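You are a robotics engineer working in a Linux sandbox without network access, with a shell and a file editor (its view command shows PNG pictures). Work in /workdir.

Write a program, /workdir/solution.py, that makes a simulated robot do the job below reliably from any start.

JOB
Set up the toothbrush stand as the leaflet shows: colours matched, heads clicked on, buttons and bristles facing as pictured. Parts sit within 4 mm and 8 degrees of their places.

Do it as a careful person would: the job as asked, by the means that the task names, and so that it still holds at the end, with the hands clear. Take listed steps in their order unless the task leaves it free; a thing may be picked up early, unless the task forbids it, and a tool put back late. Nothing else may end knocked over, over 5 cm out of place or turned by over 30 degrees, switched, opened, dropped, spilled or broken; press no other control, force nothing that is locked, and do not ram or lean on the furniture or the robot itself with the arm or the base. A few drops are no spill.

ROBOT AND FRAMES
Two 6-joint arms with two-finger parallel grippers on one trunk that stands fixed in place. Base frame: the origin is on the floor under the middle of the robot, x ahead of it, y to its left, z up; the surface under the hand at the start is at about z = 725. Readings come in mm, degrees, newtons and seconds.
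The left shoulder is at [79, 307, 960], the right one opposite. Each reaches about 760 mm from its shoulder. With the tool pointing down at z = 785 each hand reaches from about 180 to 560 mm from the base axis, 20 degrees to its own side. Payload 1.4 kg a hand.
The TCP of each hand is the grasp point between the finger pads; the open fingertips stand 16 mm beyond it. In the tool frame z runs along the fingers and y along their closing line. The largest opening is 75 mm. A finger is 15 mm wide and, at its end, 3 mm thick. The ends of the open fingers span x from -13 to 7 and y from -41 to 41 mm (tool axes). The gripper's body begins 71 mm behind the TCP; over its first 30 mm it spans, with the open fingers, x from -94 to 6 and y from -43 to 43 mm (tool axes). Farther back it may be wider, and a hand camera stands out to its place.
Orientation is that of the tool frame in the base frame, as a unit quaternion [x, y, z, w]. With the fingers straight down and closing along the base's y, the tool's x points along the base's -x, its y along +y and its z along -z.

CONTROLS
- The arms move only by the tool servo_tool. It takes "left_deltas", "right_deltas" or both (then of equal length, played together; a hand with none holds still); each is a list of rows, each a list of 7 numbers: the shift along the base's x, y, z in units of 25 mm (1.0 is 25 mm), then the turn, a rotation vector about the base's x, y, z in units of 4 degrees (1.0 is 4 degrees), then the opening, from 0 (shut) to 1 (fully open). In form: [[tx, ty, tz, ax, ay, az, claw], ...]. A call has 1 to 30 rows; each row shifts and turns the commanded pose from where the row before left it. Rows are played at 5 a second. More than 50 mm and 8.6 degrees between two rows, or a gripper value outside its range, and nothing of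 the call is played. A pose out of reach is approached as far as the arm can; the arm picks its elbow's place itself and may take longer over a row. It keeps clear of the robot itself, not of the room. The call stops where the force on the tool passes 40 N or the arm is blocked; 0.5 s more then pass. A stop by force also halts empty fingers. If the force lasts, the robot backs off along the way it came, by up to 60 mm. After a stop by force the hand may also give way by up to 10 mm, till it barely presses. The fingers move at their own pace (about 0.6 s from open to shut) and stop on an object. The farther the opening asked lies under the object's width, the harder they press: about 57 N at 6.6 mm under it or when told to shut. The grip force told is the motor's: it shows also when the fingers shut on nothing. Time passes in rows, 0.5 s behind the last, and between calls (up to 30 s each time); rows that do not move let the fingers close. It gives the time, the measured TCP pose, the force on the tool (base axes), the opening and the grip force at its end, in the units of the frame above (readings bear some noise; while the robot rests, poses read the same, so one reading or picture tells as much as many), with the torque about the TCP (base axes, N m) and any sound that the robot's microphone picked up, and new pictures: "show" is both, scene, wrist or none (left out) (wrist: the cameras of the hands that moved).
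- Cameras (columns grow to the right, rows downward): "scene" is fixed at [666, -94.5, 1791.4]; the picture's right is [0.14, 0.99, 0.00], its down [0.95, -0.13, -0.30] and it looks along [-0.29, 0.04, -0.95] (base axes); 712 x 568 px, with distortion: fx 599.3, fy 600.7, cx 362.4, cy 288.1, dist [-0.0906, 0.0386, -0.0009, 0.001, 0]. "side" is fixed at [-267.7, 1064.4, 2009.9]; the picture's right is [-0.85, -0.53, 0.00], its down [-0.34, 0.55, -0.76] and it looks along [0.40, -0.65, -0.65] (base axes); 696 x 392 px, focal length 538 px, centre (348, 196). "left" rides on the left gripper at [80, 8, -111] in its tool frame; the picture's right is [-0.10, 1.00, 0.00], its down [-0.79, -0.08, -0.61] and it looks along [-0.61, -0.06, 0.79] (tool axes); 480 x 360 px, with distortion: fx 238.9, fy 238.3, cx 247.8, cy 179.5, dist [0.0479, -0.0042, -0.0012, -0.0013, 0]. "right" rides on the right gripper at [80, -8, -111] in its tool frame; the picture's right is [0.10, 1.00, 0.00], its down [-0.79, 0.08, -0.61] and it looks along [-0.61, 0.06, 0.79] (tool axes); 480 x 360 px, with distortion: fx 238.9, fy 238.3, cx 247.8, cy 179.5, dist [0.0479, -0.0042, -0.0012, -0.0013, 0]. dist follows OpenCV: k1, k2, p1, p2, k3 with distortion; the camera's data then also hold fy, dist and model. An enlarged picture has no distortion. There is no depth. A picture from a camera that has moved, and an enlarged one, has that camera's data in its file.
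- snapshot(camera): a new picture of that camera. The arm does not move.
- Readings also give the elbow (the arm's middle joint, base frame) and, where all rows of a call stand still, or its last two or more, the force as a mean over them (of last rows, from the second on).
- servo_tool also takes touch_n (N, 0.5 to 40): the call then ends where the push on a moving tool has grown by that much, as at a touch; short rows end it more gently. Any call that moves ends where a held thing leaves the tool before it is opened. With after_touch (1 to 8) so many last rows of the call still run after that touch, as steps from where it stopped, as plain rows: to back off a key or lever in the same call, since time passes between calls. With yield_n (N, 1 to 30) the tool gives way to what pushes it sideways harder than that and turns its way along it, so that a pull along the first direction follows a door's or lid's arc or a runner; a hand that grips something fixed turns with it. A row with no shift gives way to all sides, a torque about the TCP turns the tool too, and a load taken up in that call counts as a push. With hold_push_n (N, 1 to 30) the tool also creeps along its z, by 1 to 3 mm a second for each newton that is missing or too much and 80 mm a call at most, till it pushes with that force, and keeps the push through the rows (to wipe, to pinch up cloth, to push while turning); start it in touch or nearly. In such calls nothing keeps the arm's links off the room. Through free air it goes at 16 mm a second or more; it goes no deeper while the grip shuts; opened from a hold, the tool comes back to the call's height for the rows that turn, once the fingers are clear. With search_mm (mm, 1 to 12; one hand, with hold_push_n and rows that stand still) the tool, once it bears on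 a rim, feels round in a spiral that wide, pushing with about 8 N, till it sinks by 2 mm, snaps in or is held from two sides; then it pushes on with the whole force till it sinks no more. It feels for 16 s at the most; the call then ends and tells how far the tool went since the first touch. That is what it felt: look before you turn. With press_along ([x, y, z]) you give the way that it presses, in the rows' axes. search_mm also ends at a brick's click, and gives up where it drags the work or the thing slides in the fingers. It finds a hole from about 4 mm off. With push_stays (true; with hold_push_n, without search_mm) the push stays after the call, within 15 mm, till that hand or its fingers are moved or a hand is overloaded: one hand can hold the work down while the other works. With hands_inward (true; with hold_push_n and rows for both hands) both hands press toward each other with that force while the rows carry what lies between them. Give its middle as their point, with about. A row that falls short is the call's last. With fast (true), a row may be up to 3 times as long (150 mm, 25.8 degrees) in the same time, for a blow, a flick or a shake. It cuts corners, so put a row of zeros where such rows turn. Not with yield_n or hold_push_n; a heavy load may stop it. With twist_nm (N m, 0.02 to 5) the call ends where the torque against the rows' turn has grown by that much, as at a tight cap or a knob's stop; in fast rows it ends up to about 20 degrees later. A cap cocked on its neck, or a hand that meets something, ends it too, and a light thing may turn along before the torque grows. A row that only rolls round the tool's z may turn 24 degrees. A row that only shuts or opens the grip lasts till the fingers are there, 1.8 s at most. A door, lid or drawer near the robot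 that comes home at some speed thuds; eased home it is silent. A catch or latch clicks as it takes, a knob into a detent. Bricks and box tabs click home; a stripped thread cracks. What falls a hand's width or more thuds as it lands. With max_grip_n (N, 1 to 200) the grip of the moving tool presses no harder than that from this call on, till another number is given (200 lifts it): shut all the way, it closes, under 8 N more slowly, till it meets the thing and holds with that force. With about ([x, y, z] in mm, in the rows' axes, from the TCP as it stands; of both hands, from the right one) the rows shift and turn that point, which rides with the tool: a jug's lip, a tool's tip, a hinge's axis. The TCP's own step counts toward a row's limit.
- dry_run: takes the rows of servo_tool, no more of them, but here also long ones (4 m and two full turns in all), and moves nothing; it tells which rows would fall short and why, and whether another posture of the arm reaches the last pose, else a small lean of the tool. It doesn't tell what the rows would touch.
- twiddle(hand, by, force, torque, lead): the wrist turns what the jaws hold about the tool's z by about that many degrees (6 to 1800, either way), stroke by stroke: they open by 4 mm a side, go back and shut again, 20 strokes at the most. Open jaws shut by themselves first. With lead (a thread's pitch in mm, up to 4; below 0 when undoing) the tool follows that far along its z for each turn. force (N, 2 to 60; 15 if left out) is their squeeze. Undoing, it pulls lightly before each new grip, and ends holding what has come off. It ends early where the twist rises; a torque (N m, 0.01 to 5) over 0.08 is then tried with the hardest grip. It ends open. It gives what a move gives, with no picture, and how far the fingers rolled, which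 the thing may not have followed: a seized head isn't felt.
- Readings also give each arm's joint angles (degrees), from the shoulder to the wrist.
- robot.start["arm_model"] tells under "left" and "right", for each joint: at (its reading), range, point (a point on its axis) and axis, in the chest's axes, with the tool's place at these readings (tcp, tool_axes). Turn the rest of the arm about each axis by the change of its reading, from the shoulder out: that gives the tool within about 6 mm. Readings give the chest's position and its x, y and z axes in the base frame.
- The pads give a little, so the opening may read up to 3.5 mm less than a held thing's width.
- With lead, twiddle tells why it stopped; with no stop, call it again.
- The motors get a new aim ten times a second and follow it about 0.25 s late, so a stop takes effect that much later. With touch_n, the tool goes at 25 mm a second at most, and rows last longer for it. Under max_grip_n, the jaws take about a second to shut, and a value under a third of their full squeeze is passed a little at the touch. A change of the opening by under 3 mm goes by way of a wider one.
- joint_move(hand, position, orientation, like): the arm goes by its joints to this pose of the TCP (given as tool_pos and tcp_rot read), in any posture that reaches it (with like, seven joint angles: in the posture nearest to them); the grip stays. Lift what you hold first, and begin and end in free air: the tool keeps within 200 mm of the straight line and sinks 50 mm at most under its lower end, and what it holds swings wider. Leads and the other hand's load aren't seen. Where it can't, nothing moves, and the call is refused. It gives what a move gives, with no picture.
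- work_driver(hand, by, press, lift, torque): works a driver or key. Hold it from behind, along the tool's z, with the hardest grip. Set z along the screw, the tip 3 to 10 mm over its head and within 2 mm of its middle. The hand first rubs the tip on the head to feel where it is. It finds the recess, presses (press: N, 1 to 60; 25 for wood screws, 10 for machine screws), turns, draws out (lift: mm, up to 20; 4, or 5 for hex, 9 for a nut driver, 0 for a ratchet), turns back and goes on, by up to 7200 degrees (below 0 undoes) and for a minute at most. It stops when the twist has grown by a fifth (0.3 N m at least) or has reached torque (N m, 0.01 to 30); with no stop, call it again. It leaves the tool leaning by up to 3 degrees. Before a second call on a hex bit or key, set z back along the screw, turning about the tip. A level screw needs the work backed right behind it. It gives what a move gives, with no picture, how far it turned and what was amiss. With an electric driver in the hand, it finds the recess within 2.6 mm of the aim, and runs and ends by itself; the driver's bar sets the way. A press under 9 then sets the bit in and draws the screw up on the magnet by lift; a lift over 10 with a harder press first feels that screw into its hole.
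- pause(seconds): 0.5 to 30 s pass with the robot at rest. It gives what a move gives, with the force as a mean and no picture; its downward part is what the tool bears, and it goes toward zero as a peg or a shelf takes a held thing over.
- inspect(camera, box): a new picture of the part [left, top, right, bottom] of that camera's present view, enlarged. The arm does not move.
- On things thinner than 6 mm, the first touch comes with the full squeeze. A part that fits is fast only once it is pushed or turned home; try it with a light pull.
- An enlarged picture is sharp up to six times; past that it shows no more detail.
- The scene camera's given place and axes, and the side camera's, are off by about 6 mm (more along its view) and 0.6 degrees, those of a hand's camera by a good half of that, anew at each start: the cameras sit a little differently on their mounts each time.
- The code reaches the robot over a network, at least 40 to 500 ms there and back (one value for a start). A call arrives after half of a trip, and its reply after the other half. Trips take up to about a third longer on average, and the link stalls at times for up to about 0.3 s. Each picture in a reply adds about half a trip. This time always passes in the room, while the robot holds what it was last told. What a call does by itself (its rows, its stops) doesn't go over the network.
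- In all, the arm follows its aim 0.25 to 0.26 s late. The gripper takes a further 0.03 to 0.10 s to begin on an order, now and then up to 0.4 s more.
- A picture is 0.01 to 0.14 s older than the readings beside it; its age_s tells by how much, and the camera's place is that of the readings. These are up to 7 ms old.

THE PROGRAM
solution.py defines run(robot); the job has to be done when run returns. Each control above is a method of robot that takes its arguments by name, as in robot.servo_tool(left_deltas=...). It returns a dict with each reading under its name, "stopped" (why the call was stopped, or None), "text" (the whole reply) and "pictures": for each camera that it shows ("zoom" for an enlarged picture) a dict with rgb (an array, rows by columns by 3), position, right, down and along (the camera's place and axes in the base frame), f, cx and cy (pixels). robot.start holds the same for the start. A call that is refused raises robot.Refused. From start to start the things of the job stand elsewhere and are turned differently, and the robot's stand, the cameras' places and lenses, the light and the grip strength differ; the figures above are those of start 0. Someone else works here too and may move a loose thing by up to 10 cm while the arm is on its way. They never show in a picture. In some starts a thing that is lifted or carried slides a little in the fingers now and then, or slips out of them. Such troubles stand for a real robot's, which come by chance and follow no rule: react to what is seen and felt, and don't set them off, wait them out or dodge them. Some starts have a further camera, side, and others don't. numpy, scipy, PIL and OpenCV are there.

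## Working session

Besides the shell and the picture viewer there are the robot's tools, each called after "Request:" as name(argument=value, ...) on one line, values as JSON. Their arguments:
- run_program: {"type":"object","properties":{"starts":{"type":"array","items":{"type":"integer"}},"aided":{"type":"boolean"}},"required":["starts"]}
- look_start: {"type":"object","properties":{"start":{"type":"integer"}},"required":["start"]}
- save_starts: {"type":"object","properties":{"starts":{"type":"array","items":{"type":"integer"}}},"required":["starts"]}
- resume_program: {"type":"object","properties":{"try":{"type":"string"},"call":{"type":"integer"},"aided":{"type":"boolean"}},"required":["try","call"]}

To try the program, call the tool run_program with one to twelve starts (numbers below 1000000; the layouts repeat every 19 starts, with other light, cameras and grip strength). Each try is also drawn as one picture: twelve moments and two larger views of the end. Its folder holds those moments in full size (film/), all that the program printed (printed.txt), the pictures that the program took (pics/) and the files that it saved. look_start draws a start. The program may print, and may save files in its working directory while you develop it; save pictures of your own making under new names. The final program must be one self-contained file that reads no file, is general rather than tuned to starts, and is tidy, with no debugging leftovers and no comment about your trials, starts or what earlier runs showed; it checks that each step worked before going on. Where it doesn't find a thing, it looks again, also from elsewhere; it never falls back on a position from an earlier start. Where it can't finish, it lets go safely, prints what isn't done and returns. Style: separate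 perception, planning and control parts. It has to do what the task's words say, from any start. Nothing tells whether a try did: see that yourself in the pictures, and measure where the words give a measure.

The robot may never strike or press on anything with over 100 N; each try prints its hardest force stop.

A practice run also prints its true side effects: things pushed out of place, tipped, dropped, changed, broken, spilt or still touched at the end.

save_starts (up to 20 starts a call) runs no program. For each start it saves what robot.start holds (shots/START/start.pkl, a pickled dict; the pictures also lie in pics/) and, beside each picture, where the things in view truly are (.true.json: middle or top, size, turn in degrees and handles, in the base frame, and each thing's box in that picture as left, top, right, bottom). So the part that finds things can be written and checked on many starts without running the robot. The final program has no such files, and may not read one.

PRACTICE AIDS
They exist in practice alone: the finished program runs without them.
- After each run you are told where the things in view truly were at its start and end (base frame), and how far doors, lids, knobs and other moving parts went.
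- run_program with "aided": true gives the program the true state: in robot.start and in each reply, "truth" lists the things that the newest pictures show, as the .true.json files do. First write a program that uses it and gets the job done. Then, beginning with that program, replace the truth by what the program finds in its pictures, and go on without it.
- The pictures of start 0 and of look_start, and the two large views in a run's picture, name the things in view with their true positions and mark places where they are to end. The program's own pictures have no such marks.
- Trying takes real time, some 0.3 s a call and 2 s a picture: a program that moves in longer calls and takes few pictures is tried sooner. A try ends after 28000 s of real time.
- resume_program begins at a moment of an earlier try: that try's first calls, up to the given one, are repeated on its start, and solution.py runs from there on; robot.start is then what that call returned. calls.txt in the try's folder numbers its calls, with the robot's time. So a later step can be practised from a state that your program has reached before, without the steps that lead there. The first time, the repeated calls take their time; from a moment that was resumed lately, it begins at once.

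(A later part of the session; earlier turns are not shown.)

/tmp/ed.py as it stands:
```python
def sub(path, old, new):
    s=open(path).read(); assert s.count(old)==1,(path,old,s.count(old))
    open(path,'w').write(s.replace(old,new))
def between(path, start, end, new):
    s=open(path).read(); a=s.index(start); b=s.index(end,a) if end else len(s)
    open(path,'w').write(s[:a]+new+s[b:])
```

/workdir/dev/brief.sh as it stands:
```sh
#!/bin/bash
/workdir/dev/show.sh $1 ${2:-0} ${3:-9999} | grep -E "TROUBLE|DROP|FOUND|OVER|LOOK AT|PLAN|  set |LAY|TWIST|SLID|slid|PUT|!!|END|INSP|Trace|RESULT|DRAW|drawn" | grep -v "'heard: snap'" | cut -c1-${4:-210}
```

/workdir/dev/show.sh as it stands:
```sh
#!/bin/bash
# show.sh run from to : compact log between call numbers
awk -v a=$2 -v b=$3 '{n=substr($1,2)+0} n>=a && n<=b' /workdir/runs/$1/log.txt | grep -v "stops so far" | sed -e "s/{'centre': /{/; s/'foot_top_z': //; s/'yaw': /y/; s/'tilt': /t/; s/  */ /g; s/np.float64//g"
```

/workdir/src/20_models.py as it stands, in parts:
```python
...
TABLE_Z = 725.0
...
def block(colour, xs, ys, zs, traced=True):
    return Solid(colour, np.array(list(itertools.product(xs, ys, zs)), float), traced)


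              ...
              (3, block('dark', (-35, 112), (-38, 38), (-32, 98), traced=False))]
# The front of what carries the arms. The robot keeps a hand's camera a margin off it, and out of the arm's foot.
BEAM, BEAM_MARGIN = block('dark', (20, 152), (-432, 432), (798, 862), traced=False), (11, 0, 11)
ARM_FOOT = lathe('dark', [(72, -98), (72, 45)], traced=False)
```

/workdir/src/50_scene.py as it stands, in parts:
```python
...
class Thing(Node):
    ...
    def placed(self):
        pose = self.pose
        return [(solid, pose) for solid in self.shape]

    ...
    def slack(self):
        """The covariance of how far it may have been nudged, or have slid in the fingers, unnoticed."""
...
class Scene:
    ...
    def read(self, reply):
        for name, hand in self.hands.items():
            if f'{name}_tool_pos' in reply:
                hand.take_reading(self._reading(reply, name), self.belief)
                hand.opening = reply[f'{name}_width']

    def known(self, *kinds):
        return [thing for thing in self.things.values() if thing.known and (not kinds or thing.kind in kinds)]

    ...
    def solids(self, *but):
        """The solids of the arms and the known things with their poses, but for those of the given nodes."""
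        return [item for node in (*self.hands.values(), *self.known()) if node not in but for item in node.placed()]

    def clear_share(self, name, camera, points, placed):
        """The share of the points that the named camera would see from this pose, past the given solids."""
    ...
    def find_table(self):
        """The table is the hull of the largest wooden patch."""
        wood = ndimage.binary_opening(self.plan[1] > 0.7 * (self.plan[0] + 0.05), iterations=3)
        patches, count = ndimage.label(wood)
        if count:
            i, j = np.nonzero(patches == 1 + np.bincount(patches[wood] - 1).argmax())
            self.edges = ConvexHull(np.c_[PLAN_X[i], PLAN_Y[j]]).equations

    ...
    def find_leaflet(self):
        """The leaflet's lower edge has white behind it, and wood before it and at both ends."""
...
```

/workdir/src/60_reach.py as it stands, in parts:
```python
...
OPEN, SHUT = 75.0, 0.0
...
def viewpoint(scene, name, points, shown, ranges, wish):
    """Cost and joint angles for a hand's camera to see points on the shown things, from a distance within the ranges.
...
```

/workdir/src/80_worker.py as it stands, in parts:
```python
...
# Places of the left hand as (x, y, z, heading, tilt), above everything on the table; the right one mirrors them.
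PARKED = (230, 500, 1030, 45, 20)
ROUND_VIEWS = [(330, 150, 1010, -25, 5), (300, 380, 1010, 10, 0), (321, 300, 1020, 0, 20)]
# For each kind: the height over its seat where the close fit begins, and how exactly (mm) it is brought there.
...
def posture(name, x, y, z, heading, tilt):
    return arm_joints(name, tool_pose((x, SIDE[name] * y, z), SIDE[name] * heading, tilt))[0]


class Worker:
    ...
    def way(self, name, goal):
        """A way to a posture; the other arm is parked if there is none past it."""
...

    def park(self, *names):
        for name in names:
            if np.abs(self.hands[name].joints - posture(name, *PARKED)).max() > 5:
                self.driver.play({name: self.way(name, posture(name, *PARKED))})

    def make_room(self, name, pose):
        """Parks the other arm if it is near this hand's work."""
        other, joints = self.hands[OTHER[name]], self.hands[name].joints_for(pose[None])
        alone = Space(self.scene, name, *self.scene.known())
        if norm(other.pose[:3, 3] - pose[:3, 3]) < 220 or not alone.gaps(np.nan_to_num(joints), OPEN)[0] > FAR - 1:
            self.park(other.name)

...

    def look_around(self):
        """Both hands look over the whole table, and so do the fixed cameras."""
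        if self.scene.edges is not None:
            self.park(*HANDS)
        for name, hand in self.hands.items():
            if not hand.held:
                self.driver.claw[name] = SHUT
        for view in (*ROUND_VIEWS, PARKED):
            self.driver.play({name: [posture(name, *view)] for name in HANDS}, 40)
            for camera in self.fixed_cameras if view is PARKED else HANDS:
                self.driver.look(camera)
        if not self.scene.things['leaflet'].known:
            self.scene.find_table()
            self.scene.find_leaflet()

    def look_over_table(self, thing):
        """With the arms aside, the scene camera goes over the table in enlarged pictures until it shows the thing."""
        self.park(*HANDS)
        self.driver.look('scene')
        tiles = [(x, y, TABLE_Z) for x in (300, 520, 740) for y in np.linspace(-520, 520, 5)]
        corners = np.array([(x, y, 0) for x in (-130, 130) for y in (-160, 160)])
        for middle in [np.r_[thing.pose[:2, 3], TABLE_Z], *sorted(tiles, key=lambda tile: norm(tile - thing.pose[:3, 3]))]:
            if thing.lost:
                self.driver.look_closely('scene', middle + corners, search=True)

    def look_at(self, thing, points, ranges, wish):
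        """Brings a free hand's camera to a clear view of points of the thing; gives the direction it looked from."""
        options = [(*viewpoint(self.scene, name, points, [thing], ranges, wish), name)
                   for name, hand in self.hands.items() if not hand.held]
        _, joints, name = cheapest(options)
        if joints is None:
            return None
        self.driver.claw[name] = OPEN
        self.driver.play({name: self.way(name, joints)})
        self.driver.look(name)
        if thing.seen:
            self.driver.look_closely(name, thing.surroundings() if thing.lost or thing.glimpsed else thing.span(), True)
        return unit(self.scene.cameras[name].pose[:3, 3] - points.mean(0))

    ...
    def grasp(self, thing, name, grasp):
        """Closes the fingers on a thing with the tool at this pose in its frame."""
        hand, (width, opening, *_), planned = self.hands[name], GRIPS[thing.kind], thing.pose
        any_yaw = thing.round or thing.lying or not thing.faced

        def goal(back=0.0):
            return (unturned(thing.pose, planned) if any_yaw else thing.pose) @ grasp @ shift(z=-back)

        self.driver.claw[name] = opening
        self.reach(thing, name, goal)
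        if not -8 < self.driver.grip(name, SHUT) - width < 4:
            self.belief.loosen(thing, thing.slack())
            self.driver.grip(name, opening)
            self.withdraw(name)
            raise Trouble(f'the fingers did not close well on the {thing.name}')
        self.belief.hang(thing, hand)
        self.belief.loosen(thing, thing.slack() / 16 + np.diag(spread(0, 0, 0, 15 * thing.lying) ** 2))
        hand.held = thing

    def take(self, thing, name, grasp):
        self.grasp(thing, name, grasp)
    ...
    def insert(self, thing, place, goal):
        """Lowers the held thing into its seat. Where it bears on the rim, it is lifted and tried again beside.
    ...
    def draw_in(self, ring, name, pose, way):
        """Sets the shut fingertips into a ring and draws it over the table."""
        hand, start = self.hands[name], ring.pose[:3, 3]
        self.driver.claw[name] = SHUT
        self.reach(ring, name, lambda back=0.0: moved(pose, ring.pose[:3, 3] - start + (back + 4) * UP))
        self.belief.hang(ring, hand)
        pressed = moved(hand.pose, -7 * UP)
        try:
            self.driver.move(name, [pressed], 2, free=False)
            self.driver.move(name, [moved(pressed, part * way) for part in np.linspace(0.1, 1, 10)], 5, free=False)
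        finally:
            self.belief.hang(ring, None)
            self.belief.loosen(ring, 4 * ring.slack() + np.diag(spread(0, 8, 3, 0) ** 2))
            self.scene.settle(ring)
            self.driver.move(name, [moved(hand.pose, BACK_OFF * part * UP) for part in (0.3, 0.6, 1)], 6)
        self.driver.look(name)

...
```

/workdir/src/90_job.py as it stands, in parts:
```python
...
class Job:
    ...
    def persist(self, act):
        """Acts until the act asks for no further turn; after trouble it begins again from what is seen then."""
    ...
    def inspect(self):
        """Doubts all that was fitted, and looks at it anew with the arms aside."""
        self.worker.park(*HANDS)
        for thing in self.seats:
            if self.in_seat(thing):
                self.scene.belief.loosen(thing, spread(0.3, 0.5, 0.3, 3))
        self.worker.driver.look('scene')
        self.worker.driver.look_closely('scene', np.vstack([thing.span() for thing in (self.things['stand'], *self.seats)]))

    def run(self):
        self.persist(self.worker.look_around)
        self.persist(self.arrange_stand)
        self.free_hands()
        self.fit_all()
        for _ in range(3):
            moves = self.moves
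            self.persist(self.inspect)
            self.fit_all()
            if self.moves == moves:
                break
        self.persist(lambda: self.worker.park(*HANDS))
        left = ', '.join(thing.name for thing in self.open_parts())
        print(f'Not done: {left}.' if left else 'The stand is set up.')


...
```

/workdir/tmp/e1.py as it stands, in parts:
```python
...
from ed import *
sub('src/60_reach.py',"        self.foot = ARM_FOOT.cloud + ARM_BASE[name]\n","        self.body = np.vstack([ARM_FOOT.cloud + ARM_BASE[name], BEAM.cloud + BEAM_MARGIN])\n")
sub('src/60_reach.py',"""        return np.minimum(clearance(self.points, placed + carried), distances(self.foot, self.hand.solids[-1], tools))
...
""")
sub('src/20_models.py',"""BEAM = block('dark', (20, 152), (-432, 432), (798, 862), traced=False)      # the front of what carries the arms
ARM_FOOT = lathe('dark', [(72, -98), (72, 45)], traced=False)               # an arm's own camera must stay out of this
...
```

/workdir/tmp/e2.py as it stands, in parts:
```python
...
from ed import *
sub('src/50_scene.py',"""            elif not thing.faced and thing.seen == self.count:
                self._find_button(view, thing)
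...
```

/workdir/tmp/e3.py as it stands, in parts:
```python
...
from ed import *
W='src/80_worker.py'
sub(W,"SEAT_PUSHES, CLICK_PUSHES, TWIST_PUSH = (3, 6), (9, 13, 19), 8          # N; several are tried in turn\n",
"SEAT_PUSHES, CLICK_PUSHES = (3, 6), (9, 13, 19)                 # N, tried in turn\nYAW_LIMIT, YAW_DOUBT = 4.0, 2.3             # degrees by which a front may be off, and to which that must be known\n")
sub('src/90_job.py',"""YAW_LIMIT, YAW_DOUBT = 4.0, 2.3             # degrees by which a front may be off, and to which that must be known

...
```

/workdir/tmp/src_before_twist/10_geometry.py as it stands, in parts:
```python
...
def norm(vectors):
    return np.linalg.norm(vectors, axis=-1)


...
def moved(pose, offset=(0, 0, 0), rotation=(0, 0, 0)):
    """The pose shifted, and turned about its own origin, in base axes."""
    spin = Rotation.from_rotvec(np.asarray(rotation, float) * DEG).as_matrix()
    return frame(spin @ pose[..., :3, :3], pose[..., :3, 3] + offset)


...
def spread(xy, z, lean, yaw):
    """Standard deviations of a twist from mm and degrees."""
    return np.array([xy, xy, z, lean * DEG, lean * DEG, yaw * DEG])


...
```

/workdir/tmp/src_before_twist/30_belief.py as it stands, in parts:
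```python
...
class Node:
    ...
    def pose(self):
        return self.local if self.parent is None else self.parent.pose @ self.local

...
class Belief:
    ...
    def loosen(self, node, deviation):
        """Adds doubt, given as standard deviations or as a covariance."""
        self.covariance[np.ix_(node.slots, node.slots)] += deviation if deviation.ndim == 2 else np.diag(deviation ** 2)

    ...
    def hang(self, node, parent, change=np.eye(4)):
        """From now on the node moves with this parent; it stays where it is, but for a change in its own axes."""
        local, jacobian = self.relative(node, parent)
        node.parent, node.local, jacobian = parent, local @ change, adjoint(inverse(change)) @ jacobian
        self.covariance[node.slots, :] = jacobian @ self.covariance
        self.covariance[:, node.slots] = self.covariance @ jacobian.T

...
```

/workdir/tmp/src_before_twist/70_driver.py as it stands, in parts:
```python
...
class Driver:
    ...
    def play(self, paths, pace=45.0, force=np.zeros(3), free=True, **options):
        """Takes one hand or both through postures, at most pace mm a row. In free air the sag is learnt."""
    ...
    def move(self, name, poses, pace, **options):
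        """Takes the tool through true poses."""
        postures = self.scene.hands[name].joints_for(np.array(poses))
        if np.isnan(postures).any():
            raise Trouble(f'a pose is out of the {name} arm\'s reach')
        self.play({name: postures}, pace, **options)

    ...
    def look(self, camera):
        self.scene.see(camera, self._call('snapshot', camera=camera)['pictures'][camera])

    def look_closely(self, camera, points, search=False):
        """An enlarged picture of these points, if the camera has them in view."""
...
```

```bash
cd /workdir; cat > tmp/e4.py <<'E'
import sys; sys.path.insert(0,'dev')
from ed import *
W='src/80_worker.py'
sub('src/20_models.py',"""# The front of what carries the arms. The robot keeps a hand's camera a margin off it, and out of the arm's foot.
BEAM, BEAM_MARGIN = block('dark', (20, 152), (-432, 432), (798, 862), traced=False), (11, 0, 11)
""","""# The shelf that carries the arms. The robot keeps a hand's camera a margin off it, and out of the arm's foot.
SHELF, SHELF_MARGIN = block('dark', (-60, 152), (-432, 432), (798, 862), traced=False), (11, 0, 11)
""")
s=open('src/60_reach.py').read().replace('BEAM','SHELF'); open('src/60_reach.py','w').write(s)
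sub('src/50_scene.py','''        """The solids of the arms and the known things with their poses, but for those of the given nodes."""
        return [item for node in (*self.hands.values(), *self.known()) if node not in but for item in node.placed()]
''','''        """The solids of the robot and the known things with their poses, but for those of the given nodes."""
        nodes = [node for node in (*self.hands.values(), *self.known()) if node not in but]
        return [item for node in nodes for item in node.placed()] + [(SHELF, np.eye(4))]
''')
sub(W,"PARKED = (230, 500, 1030, 45, 20)\n","PARKED, FOLDED = (230, 500, 1030, 45, 20), (230, 120, 1050, -45, 20)\n")
between(W,"    def park(self, *names):","    def make_room(",'''    def park(self, name, place=PARKED):
        if np.abs(self.hands[name].joints - posture(name, *place)).max() > 5:
            self.driver.play({name: self.way(name, posture(name, *place))})

    def stand_back(self):
        """Parks both arms where they hide the least of the table from the scene camera."""
        table = np.array([(x, y, TABLE_Z) for x in range(280, 660, 40) for y in range(-440, 441, 40)])
        camera = self.scene.cameras['scene'].pose
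        for name, hand in self.hands.items():
            parked, folded = (self.scene.clear_share('scene', camera, table, hand.placed(posture(name, *place)))
                              for place in (PARKED, FOLDED))
            self.park(name, FOLDED if folded > parked + 0.04 else PARKED)

''')
between(W,"    def look_around(self):","    def look_at(self",'''    def look_around(self):
        """Both hands look over the whole table, and so do the fixed cameras."""
        if self.scene.edges is not None:
            for name in HANDS:
                self.park(name)
        for name, hand in self.hands.items():
            if not hand.held:
                self.driver.claw[name] = SHUT
        for view in ROUND_VIEWS:
            self.driver.play({name: [posture(name, *view)] for name in HANDS}, 40)
            for name in HANDS:
                self.driver.look(name)
        self.stand_back()
        for camera in self.fixed_cameras:
            self.driver.look(camera)
        if not self.scene.things['leaflet'].known:
            self.scene.find_table()
            self.scene.find_leaflet()

    def look_over_table(self, thing):
        """With the arms aside, the fixed cameras go over the table in enlarged pictures until one shows the thing."""
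        self.stand_back()
        self.driver.look('scene')
        tiles = [(x, y, TABLE_Z) for x in (300, 520, 740) for y in np.linspace(-520, 520, 5)]
        corners = np.array([(x, y, 0) for x in (-130, 130) for y in (-160, 160)])
        for middle in [np.r_[thing.pose[:2, 3], TABLE_Z], *sorted(tiles, key=lambda tile: norm(tile - thing.pose[:3, 3]))]:
            for camera in self.fixed_cameras:
                if thing.lost:
                    self.driver.look_closely(camera, middle + corners, search=True)

''')
sub(W,"viewpoint(self.scene, name, points, [thing], ranges, wish)","viewpoint(self.scene, name, points, shown, ranges, wish)")
sub(W,"""        options = [(*viewpoint(""","""        shown = [thing, thing.parent] if thing.kind == 'ring' else [thing]
        options = [(*viewpoint(""")
sub(W,"""        self.belief.hang(thing, hand)
        self.belief.loosen(thing, thing.slack() / 16 + np.diag(spread(0, 0, 0, 15 * thing.lying) ** 2))
        hand.held = thing
""","""        self.belief.hang(thing, hand)
        self.belief.loosen(thing, thing.slack() / 16 + np.diag(spread(0, 0, 0, 15 * thing.lying) ** 2))
        thing.faced &= not (thing.lying and thing.kind == 'head')       # it rolls as the fingers close
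        hand.held = thing
""")
sub(W,"""            self.driver.move(name, [pressed], 2, free=False)
            self.driver.move(name, [moved(pressed, part * way) for part in np.linspace(0.1, 1, 10)], 5, free=False)
""","""            self.driver.move(name, [moved(pressed, part * way) for part in np.linspace(0, 1, 11)], 3, force=-2.5 * UP, free=False)
""")
sub(W,"pressed = moved(hand.pose, -7 * UP)","pressed = moved(hand.pose, -5 * UP)")
J='src/90_job.py'
sub(J,"        self.worker.park(*HANDS)\n","        self.worker.stand_back()\n")
sub(J,"self.persist(lambda: self.worker.park(*HANDS))","self.persist(self.worker.stand_back)")
E
python3 tmp/e4.py; grep -n "park(" src/*.py; grep -n "BEAM" src/*.py dev/*.py; cat src/64_stand.py; python3 -c "
import sys; sys.path.insert(0,'dev'); import twisttest"
```

```text
src/80_worker.py:50:    def park(self, name, place=PARKED):
src/80_worker.py:61:            self.park(name, FOLDED if folded > parked + 0.04 else PARKED)
src/80_worker.py:68:            self.park(other.name)
src/80_worker.py:98:                self.park(name)
# =====================================================================
# Planning, part 3: where the stand should be for the hands to reach its
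# seats, and how it is slid there. Table poses are (x, y, yaw).
# =====================================================================

DRAG, HOPELESS = 4.0, 25.0                  # the costs of one slide, and of a part that can't be fitted
STAND_RIM = np.array([(x, y, 0) for x in np.linspace(-152.5, 152.5, 21) for y in np.linspace(-40, 40, 7)
                      if abs(x) > 152 or abs(y) > 39])


def on_table(places):
    return shift(places[..., 0], places[..., 1], TABLE_Z) @ turn('z', places[..., 2])


def table_pose(pose):
    return np.r_[pose[:2, 3], yaw_of(pose)]


def sweep(a, b, count):
    """Poses from table pose a to b, turning the shorter way."""
    change = b - a
    change[..., 2] = wrap(change[..., 2])
    return on_table(a + np.linspace(0, 1, count)[:, None] * change[..., None, :])


def job_costs(scene, seats, open_parts, poses):
    """For each pose of the stand, about what it costs to fit the open parts."""
    stand, total = scene.things['stand'], np.zeros(len(poses))
    fitted = {stand: np.eye(4)}
    few = np.s_[1::2, np.isin(TILTS, (0, 20, 30, 40, 50, 60))]
    for thing, seat in seats.items():
        local = fitted[seat.base] @ seat.local
        if thing in open_parts and thing.known:
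            transfer = Transfer(scene, thing, seat)
            tools, own = (local @ transfer.grasps[few]).reshape(-1, 4, 4), transfer.own[few].ravel()
            around = cloud_of([(solid, pose) for each, pose in fitted.items() for solid in each.solids])
            own = own + crowding(hand_gaps(around, tools, GRIPS[thing.kind][1]))
            alive, sources, options = np.isfinite(own), transfer.sources(), []
            easiest = min(HOPELESS / 2, *(costs.min() for costs in sources.values()))
            for name, source in sources.items():
                source = (source.min(0) + np.zeros(source.shape) if thing.round else source)[few].ravel()[alive]
                lifted = shift(z=seat.depth + 8) @ poses[:, None] @ tools[alive]
                target = own[alive] + strain(scene.hands[name].joints_for(lifted))
                options.append((target + np.minimum(source, easiest + RELAY + 0.6)).min(1, initial=HOPELESS))
            total += np.min(options, axis=0)
        fitted[thing] = local
    return total


class Slides:
    """A roadmap of stand poses, joined by straight slides over the table."""

    def __init__(self, scene, seats, open_parts):
        self.scene, self.stand = scene, scene.things['stand']
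        others = [thing for thing in scene.known() if not thing.rides_on(self.stand)]
        self.loose = [thing for thing in others if thing.kind in GRIPS and thing.parent is None
                      and thing.kind != 'handle' and not thing.lying]
        grid = np.stack(np.meshgrid(PLAN_X, PLAN_Y, indexing='ij'), -1)
        self.maps = []
        for group in [[thing for thing in others if thing not in self.loose]] + [[thing] for thing in self.loose]:
            points = cloud_of([item for thing in group for item in thing.placed()])
            self.maps.append(KDTree(points[:, :2]).query(grid, distance_upper_bound=60)[0].clip(0, 60))
        self.maps[0] = np.minimum(self.maps[0], scene.inland(grid))
        self.maps = np.stack(self.maps, -1).astype(np.float32)

        here, random = table_pose(self.stand.pose), np.random.default_rng(0)
        places = np.vstack([random.normal(here, (70, 70, 35), (1500, 3)),
                            random.uniform((260, -250, -180), (620, 250, 180), (3000, 3))])
        places = places[self._room(on_table(places))[:, 0] > 18]
        self.places = np.vstack([here, random.permutation(places)[:300]])
        self.jobs = job_costs(scene, seats, open_parts, on_table(self.places))
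        self.jobs += 2 * np.square(np.maximum(1 - self._room(on_table(self.places))[:, 0] / 45, 0))

    def _room(self, poses):
        """How far the stand at these poses is from the fixed things and from each loose part."""
        cells = ((apply(poses, STAND_RIM)[..., :2] - (PLAN_X[0], PLAN_Y[0])) / 5).round().astype(int)
        cells = cells.clip(0, np.array(self.maps.shape[:2]) - 1)
        return self.maps[cells[..., 0], cells[..., 1]].min(-2)

    def _blocked(self, start, goals):
        """For slides from one place to others: whether the fixed things, and each loose part, are in the way."""
        room = self._room(sweep(self.places[start], self.places[goals], 21))
        return room.min(-2) < np.minimum(room[..., 0, :] - 2, 15).clip(1, None)

    def grasp(self, start, goal, *gone):
        """Cost, hand and the tool's pose in the stand's frame for one slide; the given parts will be gone."""
        poses = sweep(self.places[start], self.places[goal], 9)
        sockets = np.array([x for colour, x in SOCKET_X.items()])
        tools = (shift(sockets)[:, None, None, None] @ grasps('stand')[:, (TILTS >= 0) & (TILTS <= 60)]).reshape(-1, 4, 4)
        own = np.square(tools[:, 0, 3] / 150) + 0.5 * np.square((np.arccos(-tools[:, 2, 2]) / DEG - 15) / 28)
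        own += 0.3 * crowding(hand_gaps(cloud_of([
            (solid, inverse(self.stand.pose) @ pose) for thing in self.scene.known() if thing.rides_on(self.stand)
            for solid, pose in thing.placed()]), tools, GRIPS['stand'][1]))
        options = []
        for name, hand in self.scene.hands.items():
            space = Space(self.scene, name, self.stand, self.scene.hands[OTHER[name]], *gone)
            joints = hand.joints_for(poses[:, None] @ tools)
            costs = own + strain(joints).max(0) + np.where(np.abs(np.diff(joints, axis=0)).max((0, 2)) < 60, 0, np.inf)
            costs[np.argsort(costs)[60:]] = np.inf
            for pose in poses[::2]:
                costs = np.maximum(costs, space.costs(pose @ tools, GRIPS['stand'][1], LIFT, np.where(
                    np.isfinite(costs), own, np.inf)))
            options.append((costs.min(), name, tools[costs.argmin()]))
        return cheapest(options)

    def best(self):
        """The slides worth making, each as its start, its goal and the parts that must be put aside first."""
        every = np.arange(len(self.places))
        if self.jobs[0] < self.jobs.min() + DRAG:
            return []
        blocked = np.ones((len(every), len(every), self.maps.shape[-1]), bool)
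        blocked[0] = self._blocked(0, every)
        goals = np.argsort(self.jobs)[:40]
        for start in every[1:]:
            blocked[start, goals] = self._blocked(start, goals)
        change = self.places[:, None] - self.places
        edges = DRAG + norm(change[..., :2]) / 500 + np.square(wrap(change[..., 2]) / 120)
        edges = np.where(blocked[..., 0], np.inf, edges + RELAY * blocked[..., 1:].sum(-1))
        checked = set()
        for _ in range(40):
            costs, before = dijkstra(np.where(np.isfinite(edges), edges, 0), indices=0, return_predecessors=True)
            path = [int((costs + self.jobs).argmin())]
            while path[0]:
                path.insert(0, int(before[path[0]]))
            slides = [(a, b, [thing for thing, hit in zip(self.loose, blocked[a, b, 1:]) if hit])
                      for a, b in zip(path, path[1:])]
            fresh = [slide for slide in slides if slide[:2] not in checked]
            if not fresh:
                return slides
            for a, b, gone in fresh:
                checked.add((a, b))
                edges[a, b] += max(self.grasp(a, b, *gone)[0] - 1.5, 0)
        return slides

    def swept(self, slides):
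        return np.vstack([apply(sweep(self.places[a], self.places[b], 21), STAND_RIM).reshape(-1, 3)
                          for a, b, _ in slides])
```

Request:
run_program(starts=[107,108,109], aided=true)

```text
start 107: the program ran to its end; ended at 700 s after 270 calls; force stops 0; side effects: none; picture: runs/020_start107/film.png
truly, at the start (base frame, mm): toothbrush stand middle [492.0, -55.0, 755.0], turned -95.0 degrees; toothbrush handle middle [297.0, 132.0, 805.0], turned -84.0 degrees; marker ring middle [249.0, -82.0, 729.0], turned -6.0 degrees; toothbrush handle middle [283.0, 261.0, 805.0], turned -84.0 degrees; marker ring middle [313.0, -407.0, 729.0], turned 49.0 degrees; toothbrush handle middle [290.0, 197.0, 805.0], turned -84.0 degrees; marker ring middle [390.0, 0.0, 729.0], turned 87.0 degrees; toothpaste dispenser middle [480.0, 166.0, 783.0], turned -122.0 degrees; rinsing beaker middle [502.0, -325.0, 763.0], turned 122.0 degrees; brush head middle [309.0, -188.0, 768.0], turned -96.0 degrees; brush head middle [303.0, -238.0, 768.0], turned -96.0 degrees; brush head middle [298.0, -288.0, 768.0], turned -96.0 degrees; handle holder middle [290.0, 197.0, 735.0], turned -84.0 degrees; brush head rack middle [278.0, -235.0, 736.0], turned -96.0 degrees; leaflet middle [758.0, -49.0, 858.0], turned -96.0 degrees
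truly, at the end (base frame, mm): toothbrush stand middle [492.0, -55.0, 755.0], turned -95.0 degrees; toothbrush handle middle [502.0, 61.0, 811.0], turned -96.0 degrees; marker ring middle [249.0, -82.0, 729.0], turned -6.0 degrees; toothbrush handle middle [498.0, 7.0, 811.0], turned -97.0 degrees; marker ring middle [313.0, -407.0, 729.0], turned 49.0 degrees; toothbrush handle middle [289.0, 195.0, 805.0], turned -83.0 degrees; marker ring middle [390.0, 0.0, 729.0], turned 87.0 degrees; toothpaste dispenser middle [480.0, 166.0, 783.0], turned -122.0 degrees; rinsing beaker middle [502.0, -325.0, 763.0], turned 122.0 degrees; brush head middle [499.0, 61.0, 903.0], turned -85.0 degrees; brush head middle [499.0, 10.0, 909.0], turned 156.0 degrees; brush head middle [298.0, -288.0, 768.0], turned -96.0 degrees; handle holder middle [289.0, 195.0, 735.0], turned -83.0 degrees; brush head rack middle [278.0, -235.0, 736.0], turned -96.0 degrees; leaflet middle [758.0, -49.0, 858.0], turned -96.0 degrees
Trouble: no free way for the left arm.
Trouble: no free way for the left arm.
Trouble: no free way for the left arm.
Trouble: the second head is not where it was.
Trouble: the second head is not where it was.
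Trouble: the second head is not where it was.
Trouble: the second head is not where it was.

start 108: the program ran to its end; ended at 984 s after 433 calls; force stops 0; side effects: none; picture: runs/020_start108/film.png
truly, at the start (base frame, mm): toothbrush stand middle [584.0, 122.0, 755.0], turned 122.0 degrees; toothbrush handle middle [339.0, 269.0, 805.0], turned -106.0 degrees; marker ring middle [353.0, 7.0, 729.0], turned 84.0 degrees; toothbrush handle middle [375.0, 394.0, 805.0], turned -106.0 degrees; marker ring middle [696.0, -97.0, 729.0], turned -164.0 degrees; toothbrush handle middle [357.0, 331.0, 805.0], turned -106.0 degrees; marker ring middle [418.0, -195.0, 737.0], turned 57.0 degrees; toothpaste dispenser middle [509.0, 415.0, 783.0], turned -127.0 degrees; rinsing beaker middle [402.0, 159.0, 763.0], turned -72.0 degrees; brush head middle [487.0, -115.0, 768.0], turned -94.0 degrees; brush head middle [483.0, -165.0, 768.0], turned -94.0 degrees; brush head middle [479.0, -215.0, 768.0], turned -94.0 degrees; handle holder middle [357.0, 331.0, 735.0], turned -106.0 degrees; brush head rack middle [458.0, -163.0, 736.0], turned -94.0 degrees
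truly, at the end (base frame, mm): toothbrush stand middle [341.0, 37.0, 755.0], turned -99.0 degrees; toothbrush handle middle [360.0, 153.0, 811.0], turned -100.0 degrees; marker ring middle [332.0, -191.0, 729.0], turned 76.0 degrees; toothbrush handle middle [350.0, 98.0, 811.0], turned -101.0 degrees; marker ring middle [696.0, -97.0, 729.0], turned -164.0 degrees; toothbrush handle middle [357.0, 331.0, 805.0], turned -106.0 degrees; marker ring middle [417.0, -195.0, 737.0], turned 57.0 degrees; toothpaste dispenser middle [509.0, 415.0, 783.0], turned -127.0 degrees; rinsing beaker middle [604.0, 349.0, 763.0], turned -42.0 degrees; brush head middle [357.0, 153.0, 903.0], turned -90.0 degrees; brush head middle [347.0, 98.0, 903.0], turned -76.0 degrees; brush head middle [479.0, -215.0, 768.0], turned -94.0 degrees; handle holder middle [357.0, 331.0, 735.0], turned -106.0 degrees; brush head rack middle [458.0, -163.0, 736.0], turned -94.0 degrees
Trouble: stopped in row 17 (right hand): the held thing left the tool; the commanded pose is now the measured one.
Trouble: the work has moved.
Trouble: the second head is not where it was.

start 109: the program ran to its end; ended at 698 s after 332 calls; force stops 0; side effects: none; picture: runs/020_start109/film.png
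truly, at the start (base frame, mm): toothbrush stand middle [603.0, 3.0, 755.0], turned 15.0 degrees; toothbrush handle middle [432.0, 196.0, 805.0], turned -95.0 degrees; marker ring middle [525.0, -407.0, 729.0], turned -18.0 degrees; toothbrush handle middle [443.0, 325.0, 805.0], turned -95.0 degrees; marker ring middle [768.0, -346.0, 729.0], turned 80.0 degrees; toothbrush handle middle [437.0, 261.0, 805.0], turned -95.0 degrees; marker ring middle [556.0, -366.0, 729.0], turned 102.0 degrees; toothpaste dispenser middle [564.0, 234.0, 783.0], turned -67.0 degrees; rinsing beaker middle [642.0, -213.0, 763.0], turned -41.0 degrees; brush head middle [474.0, -181.0, 768.0], turned -74.0 degrees; brush head middle [488.0, -229.0, 768.0], turned -74.0 degrees; brush head middle [502.0, -277.0, 768.0], turned -74.0 degrees; handle holder middle [437.0, 261.0, 735.0], turned -95.0 degrees; brush head rack middle [464.0, -236.0, 736.0], turned -74.0 degrees
truly, at the end (base frame, mm): toothbrush stand middle [523.0, -36.0, 755.0], turned -34.0 degrees; toothbrush handle middle [426.0, 31.0, 811.0], turned -35.0 degrees; marker ring middle [525.0, -407.0, 729.0], turned -18.0 degrees; toothbrush handle middle [471.0, 0.0, 811.0], turned -34.0 degrees; marker ring middle [768.0, -346.0, 729.0], turned 80.0 degrees; toothbrush handle middle [437.0, 261.0, 805.0], turned -95.0 degrees; marker ring middle [556.0, -366.0, 729.0], turned 102.0 degrees; toothpaste dispenser middle [564.0, 234.0, 783.0], turned -67.0 degrees; rinsing beaker middle [642.0, -213.0, 763.0], turned -41.0 degrees; brush head middle [425.0, 28.0, 903.0], turned -7.0 degrees; brush head middle [469.0, -2.0, 903.0], turned -50.0 degrees; brush head middle [501.0, -276.0, 768.0], turned -72.0 degrees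; handle holder middle [437.0, 261.0, 735.0], turned -95.0 degrees; brush head rack middle [462.0, -236.0, 736.0], turned -73.0 degrees
```

```bash
cd /workdir; for s in 109 108 107; do dev/brief.sh 020_start$s 0 9999 200 | grep -vE "PLAN|  set |PUT (green|orange) handle"; echo; done
```

```text
[13 31s] SLIDES job 71.0 [602. -0. 15.] [(array([517., -43., -36.]), (27.9), [])] 7s
[13 31s] SLIDE right hd20 t20 at[-63. -0. 40.] [517. -43. -36.]
[33 97s] slid to [522. -40. -34.] {[523.0, -36.0, 755.0], y-34.0, t0, [725.0, 785.0]}
[71 167s] LOOK AT green handle [-0.03 -0.96 0.28] [425. 26. 811.] lean0 y-35 sd 0.8 {[426.0, 31.0, 811.0], y-35.0, t0, [737.0, 885.0]}
[117 259s] PUT first head rel [-0.2 0.2 5.1] rot [-0.1 0. -1.3] sd [0.2 0.3 0.4] 2.0 {[428.0, 28.0, 909.0], y34.0, t1, [873.0, 944.0]}
[118 259s] RESULT loose handle -35.0 head {[428.0, 28.0, 909.0], y34.0, t1, [873.0, 944.0]} belief -35 34 False
[118 259s] TWIST first head 0.7 left by -68.6 hd-36 t20 at[422. 28. 897.] {[428.0, 28.0, 909.0], y34.0, t1, [873.0, 944.0]}
[146 319s] PUT first head rel [ 0. 0.1 -0.3] rot [0.2 0.7 0.4] sd [0.2 0.3 0.4] 10.2 {[425.0, 28.0, 903.0], y-33.0, t1, [867.0, 939.0]}
[150 332s] LOOK AT first head [ 0.03 -0.91 0.41] [424. 27. 902.] lean1 y-33 sd 1.8 {[425.0, 28.0, 903.0], y-33.0, t1, [867.0, 939.0]}
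[151 332s] RESULT done handle -61.0 head {[425.0, 28.0, 903.0], y-33.0, t1, [867.0, 939.0]} belief -36 -33 True
[154 343s] LOOK AT green handle [ 0.36 -0.85 0.38] [423. 26. 811.] lean0 y-61 sd 0.9 {[426.0, 30.0, 811.0], y-61.0, t0, [737.0, 885.0]}
[154 343s] TWIST green handle 1.6 left by 26.7 hd-51 t60 at[423. 26. 842.] {[426.0, 30.0, 811.0], y-61.0, t0, [737.0, 885.0]}
[182 415s] LOOK AT green handle [ 0.09 -0.91 0.4 ] [423. 27. 811.] lean0 y-34 sd 0.8 {[426.0, 31.0, 811.0], y-35.0, t0, [737.0, 885.0]}
[183 415s] RESULT checked handle -35.0 head {[426.0, 29.0, 903.0], y-7.0, t1, [867.0, 939.0]} belief -34 -7 True
[216 495s] LOOK AT orange handle [ 0.05 -0.9 0.43] [470. -4. 811.] lean0 y-34 sd 0.9 {[472.0, 0.0, 811.0], y-34.0, t0, [737.0, 885.0]}
[265 579s] PUT second head rel [0.1 0.1 5.3] rot [-0.5 0.3 0.5] sd [0.2 0.3 0.4] 2.0 {[468.0, -1.0, 909.0], y-93.0, t0, [874.0, 945.0]}
[266 579s] RESULT loose handle -34.0 head {[468.0, -1.0, 909.0], y-93.0, t0, [874.0, 945.0]} belief -34 -93 False
[266 579s] TWIST second head 0.7 right by 59.5 hd-3 t20 at[468. -4. 897.] {[468.0, -1.0, 909.0], y-93.0, t0, [874.0, 945.0]}
[291 621s] PUT second head rel [-0.2 -0.1 0.1] rot [ -0.3 0.4 -12.3] sd [0.2 0.3 0.4] 2.3 {[469.0, -3.0, 903.0], y-34.0, t0, [867.0, 938.0]}
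[292 621s] TWIST second head 0.2 right by 12.3 hd56 t20 at[468. -5. 892.] {[469.0, -3.0, 903.0], y-34.0, t0, [867.0, 938.0]}
[309 650s] PUT second head rel [ 0. -0.2 -0.1] rot [-0.5 0.5 -1.1] sd [0.2 0.3 0.4] 4.4 {[470.0, -3.0, 903.0], y-21.0, t0, [867.0, 938.0]}
[313 662s] LOOK AT second head [ 0.06 -0.77 0.63] [468. -4. 903.] lean1 y-20 sd 1.8 {[470.0, -3.0, 903.0], y-21.0, t0, [867.0, 938.0]}
[314 662s] RESULT done handle -5.0 head {[470.0, -3.0, 903.0], y-21.0, t0, [867.0, 938.0]} belief -6 -20 True
[314 662s] TWIST orange handle 2.3 right by -28.2 hd84 t70 at[468. -4. 841.] {[471.0, -1.0, 811.0], y-5.0, t0, [737.0, 885.0]}
[332 695s] RESULT checked handle -34.0 head {[469.0, -2.0, 903.0], y-50.0, t0, [867.0, 938.0]} belief -34 -50 True
[332 695s] END

[13 33s] SLIDES job 37.5 [582. 134. 123.] [(array([334., 42., -96.]), (10.8), ['beaker', 'green ring'])] 7s
[41 106s] PUT beaker rel [-1.3 0.8 -0. ] rot [-0.3 -0.4 0.4] sd [2.1 2.3 0.2] 1.7 {[604.0, 349.0, 763.0], y-42.0, t0, [725.0, 801.0]}
[65 160s] PUT green ring rel [ 1.9 -2.7 0.1] rot [-0. -0. 0.1] sd [2.3 1.7 0.2] 4.0 {[332.0, -191.0, 729.0], y76.0, t0, [725.0, 733.0]}
[65 160s] SLIDE left hd140 t10 at[48. -0. 40.] [334. 42. -96.]
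[87 202s] slid to [338. 45. -99.] {[341.0, 37.0, 755.0], y-99.0, t0, [725.0, 785.0]}
[161 334s] PUT first head rel [-0.1 0.3 6.2] rot [-0.4 0.3 -0.5] sd [0.2 0.4 0.3] 2.3 {[358.0, 151.0, 909.0], y-30.0, t0, [874.0, 945.0]}
[162 334s] RESULT loose handle -100.0 head {[358.0, 151.0, 909.0], y-30.0, t0, [874.0, 945.0]} belief -100 -30 False
[162 334s] TWIST first head 0.4 left by -69.5 hd60 t9 at[357. 162. 897.] {[358.0, 151.0, 909.0], y-30.0, t0, [874.0, 945.0]}
[184 390s] PUT first head rel [ 0. -0.2 -0.4] rot [-0.2 0.5 0.3] sd [0.2 0.3 0.5] 9.3 {[356.0, 154.0, 903.0], y-99.0, t0, [867.0, 938.0]}
[186 390s] RESULT done handle -110.0 head {[356.0, 154.0, 903.0], y-99.0, t0, [867.0, 938.0]} belief -101 -99 True
[189 405s] LOOK AT green handle [ 0.16 -0.87 0.47] [356. 161. 811.] lean0 y-109 sd 1.0 {[359.0, 154.0, 811.0], y-110.0, t0, [737.0, 885.0]}
[189 405s] TWIST green handle 1.4 left by 10.4 hd-99 t-20 at[356. 161. 845.] {[359.0, 154.0, 811.0], y-110.0, t0, [737.0, 885.0]}
[216 460s] LOOK AT green handle [-0.02 -0.86 0.5 ] [356. 161. 811.] lean0 y-100 sd 0.8 {[360.0, 153.0, 811.0], y-100.0, t0, [737.0, 885.0]}
[217 460s] RESULT checked handle -100.0 head {[356.0, 153.0, 903.0], y-90.0, t0, [867.0, 938.0]} belief -100 -90 True
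[248 540s] LOOK AT orange handle [-0.07 -0.84 0.54] [348. 107. 811.] lean0 y-97 sd 0.8 {[351.0, 99.0, 811.0], y-97.0, t0, [737.0, 885.0]}
[263 587s] !! stopped in row 17 (right hand): the held thing left the tool; the commanded pose is now the measured one ['stopped in row 17 (right hand): the held thing left the tool; the commanded pos
[263 587s] TROUBLE in approach : stopped in row 17 (right hand): the held thing left the tool; the commanded pose is now the measured one
[270 610s] TROUBLE in approach : the work has moved
[285 634s] LAY -2.4 hd-20 t23 at[482. 173. 748.] 4s
[298 680s] PUT second head rel [ 0. -1.5 -2.8] rot [ 0.5 -1.3 1.1] sd [1. 1.6 1.8] 13.4 {[475.0, 175.0, 732.0], y-19.0, t91, [724.0, 739.0]}
[299 680s] RESULT loose handle -97.0 head {[475.0, 175.0, 732.0], y-19.0, t91, [724.0, 739.0]} belief -97 -116 False
[344 770s] PUT second head rel [0.2 0. 4.8] rot [-0.2 0.5 -0.5] sd [0.3 0.2 0.6] 3.0 {[353.0, 96.0, 909.0], y31.0, t1, [874.0, 945.0]}
[348 781s] LOOK AT second head [-0.13 -0.92 0.37] [346. 105. 909.] lean0 y32 sd 2.8 {[353.0, 96.0, 909.0], y31.0, t1, [874.0, 945.0]}
[351 792s] LOOK AT second head [ 0.04 -0.96 0.28] [346. 105. 909.] lean0 y31 sd 1.6 {[353.0, 96.0, 909.0], y31.0, t1, [874.0, 945.0]}
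[351 792s] TWIST second head 0.8 right by -128.8 hd121 t30 at[348. 103. 898.] {[353.0, 96.0, 909.0], y31.0, t1, [874.0, 945.0]}
[359 818s] TROUBLE in grasp : the second head is not where it was
[360 818s] TWIST second head 0.8 right by -128.7 hd121 t30 at[348. 103. 898.] {[353.0, 96.0, 909.0], y31.0, t1, [874.0, 945.0]}
[381 862s] PUT second head rel [ 0.2 0. -0.3] rot [-0.1 -0.2 18.6] sd [0.2 0.4 0.4] 2.5 {[347.0, 99.0, 903.0], y-98.0, t1, [867.0, 938.0]}
[382 862s] TWIST second head 0.3 left by -18.6 hd2 t20 at[345. 104. 892.] {[347.0, 99.0, 903.0], y-98.0, t1, [867.0, 938.0]}
[400 911s] PUT second head rel [-0. -0.2 -0.1] rot [-0.4 -0.3 2.3] sd [0.2 0.3 0.4] 2.4 {[347.0, 100.0, 903.0], y-116.0, t0, [867.0, 938.0]}
[402 911s] RESULT done handle -141.0 head {[347.0, 100.0, 903.0], y-116.0, t0, [867.0, 938.0]} belief -139 -116 True
[402 911s] TWIST orange handle 1.6 left by 40.1 hd-139 t-20 at[345. 105. 846.] {[350.0, 98.0, 811.0], y-141.0, t0, [737.0, 885.0]}
[432 981s] LOOK AT orange handle [ 0.05 -0.89 0.44] [345. 104. 811.] lean0 y-100 sd 1.0 {[350.0, 98.0, 811.0], y-101.0, t0, [737.0, 885.0]}
[433 981s] RESULT checked handle -101.0 head {[347.0, 98.0, 903.0], y-76.0, t0, [867.0, 938.0]} belief -100 -76 True
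[433 981s] END

[16 47s] LOOK AT green handle [ 0.38 -0.81 0.44] [294. 122. 805.] lean0 y-83 sd 1.2 {[297.0, 132.0, 805.0], y-84.0, t0, [731.0, 879.0]}
[18 87s] TROUBLE in way : no free way for the left arm
[20 132s] TROUBLE in way : no free way for the left arm
[22 176s] TROUBLE in way : no free way for the left arm
[26 206s] LOOK AT orange handle [-0.77 -0.53 0.36] [281. 252. 805.] lean0 y-81 sd 1.4 {[283.0, 261.0, 805.0], y-84.0, t0, [731.0, 879.0]}
[26 206s] SLIDES job 15.8 [491. -64. -95.] [] 4s
[101 360s] PUT first head rel [0.2 0.3 5.6] rot [-0.1 -0.2 -1.7] sd [0.2 0.3 0.5] 2.2 {[499.0, 61.0, 910.0], y-67.0, t1, [874.0, 945.0]}
[102 360s] RESULT loose handle -95.0 head {[499.0, 61.0, 910.0], y-67.0, t1, [874.0, 945.0]} belief -95 -67 False
[102 360s] TWIST first head 0.3 left by -28.3 hd3 t20 at[501. 53. 897.] {[499.0, 61.0, 910.0], y-67.0, t1, [874.0, 945.0]}
[121 399s] PUT first head rel [-0. -0.2 -0.2] rot [-0.1 -0.1 -0.8] sd [0.2 0.3 0.5] 6.1 {[499.0, 63.0, 903.0], y-95.0, t1, [867.0, 938.0]}
[123 399s] RESULT done handle -106.0 head {[499.0, 63.0, 903.0], y-95.0, t1, [867.0, 938.0]} belief -95 -96 True
[126 415s] LOOK AT green handle [ 0.25 -0.89 0.39] [501. 53. 811.] lean0 y-106 sd 0.8 {[502.0, 62.0, 811.0], y-106.0, t0, [737.0, 885.0]}
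[126 415s] TWIST green handle 1.6 right by 11.2 hd44 t60 at[501. 53. 842.] {[502.0, 62.0, 811.0], y-106.0, t0, [737.0, 885.0]}
[149 474s] LOOK AT green handle [ 0.11 -0.95 0.29] [501. 53. 812.] lean0 y-96 sd 0.8 {[502.0, 61.0, 811.0], y-96.0, t0, [737.0, 885.0]}
[150 474s] RESULT checked handle -96.0 head {[499.0, 61.0, 903.0], y-85.0, t0, [867.0, 938.0]} belief -96 -86 True
[198 565s] LOOK AT orange handle [ 0.11 -0.91 0.39] [497. -1. 812.] lean0 y-97 sd 0.8 {[498.0, 8.0, 811.0], y-97.0, t0, [737.0, 885.0]}
[239 637s] PUT second head rel [0.1 0.2 4.2] rot [-0.7 0.9 1. ] sd [0.2 0.2 0.7] 2.0 {[499.0, 10.0, 909.0], y156.0, t0, [873.0, 944.0]}
[240 637s] RESULT loose handle -97.0 head {[499.0, 10.0, 909.0], y156.0, t0, [873.0, 944.0]} belief -97 155 False
[240 637s] TWIST second head 2.9 right by 109.0 hd-15 t61 at[488. 1. 893.] {[499.0, 10.0, 909.0], y156.0, t0, [873.0, 944.0]}
[249 667s] TROUBLE in grasp : the second head is not where it was
[250 667s] TWIST second head 2.9 right by 109.1 hd-15 t61 at[488. 1. 893.] {[499.0, 10.0, 909.0], y156.0, t0, [873.0, 944.0]}
[255 678s] TROUBLE in grasp : the second head is not where it was
[256 678s] TWIST second head 2.9 right by 109.1 hd-15 t61 at[488. 1. 893.] {[499.0, 10.0, 909.0], y156.0, t0, [873.0, 944.0]}
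[261 687s] TROUBLE in grasp : the second head is not where it was
[262 687s] TWIST second head 2.9 right by 109.0 hd-15 t61 at[488. 0. 893.] {[499.0, 10.0, 909.0], y156.0, t0, [873.0, 944.0]}
[267 696s] TROUBLE in grasp : the second head is not where it was
[268 696s] RESULT done handle -97.0 head {[499.0, 10.0, 909.0], y156.0, t0, [873.0, 944.0]} belief -97 155 False
[270 696s] RESULT checked handle -97.0 head {[499.0, 10.0, 909.0], y156.0, t0, [873.0, 944.0]} belief -97 155 False
[270 696s] END
```

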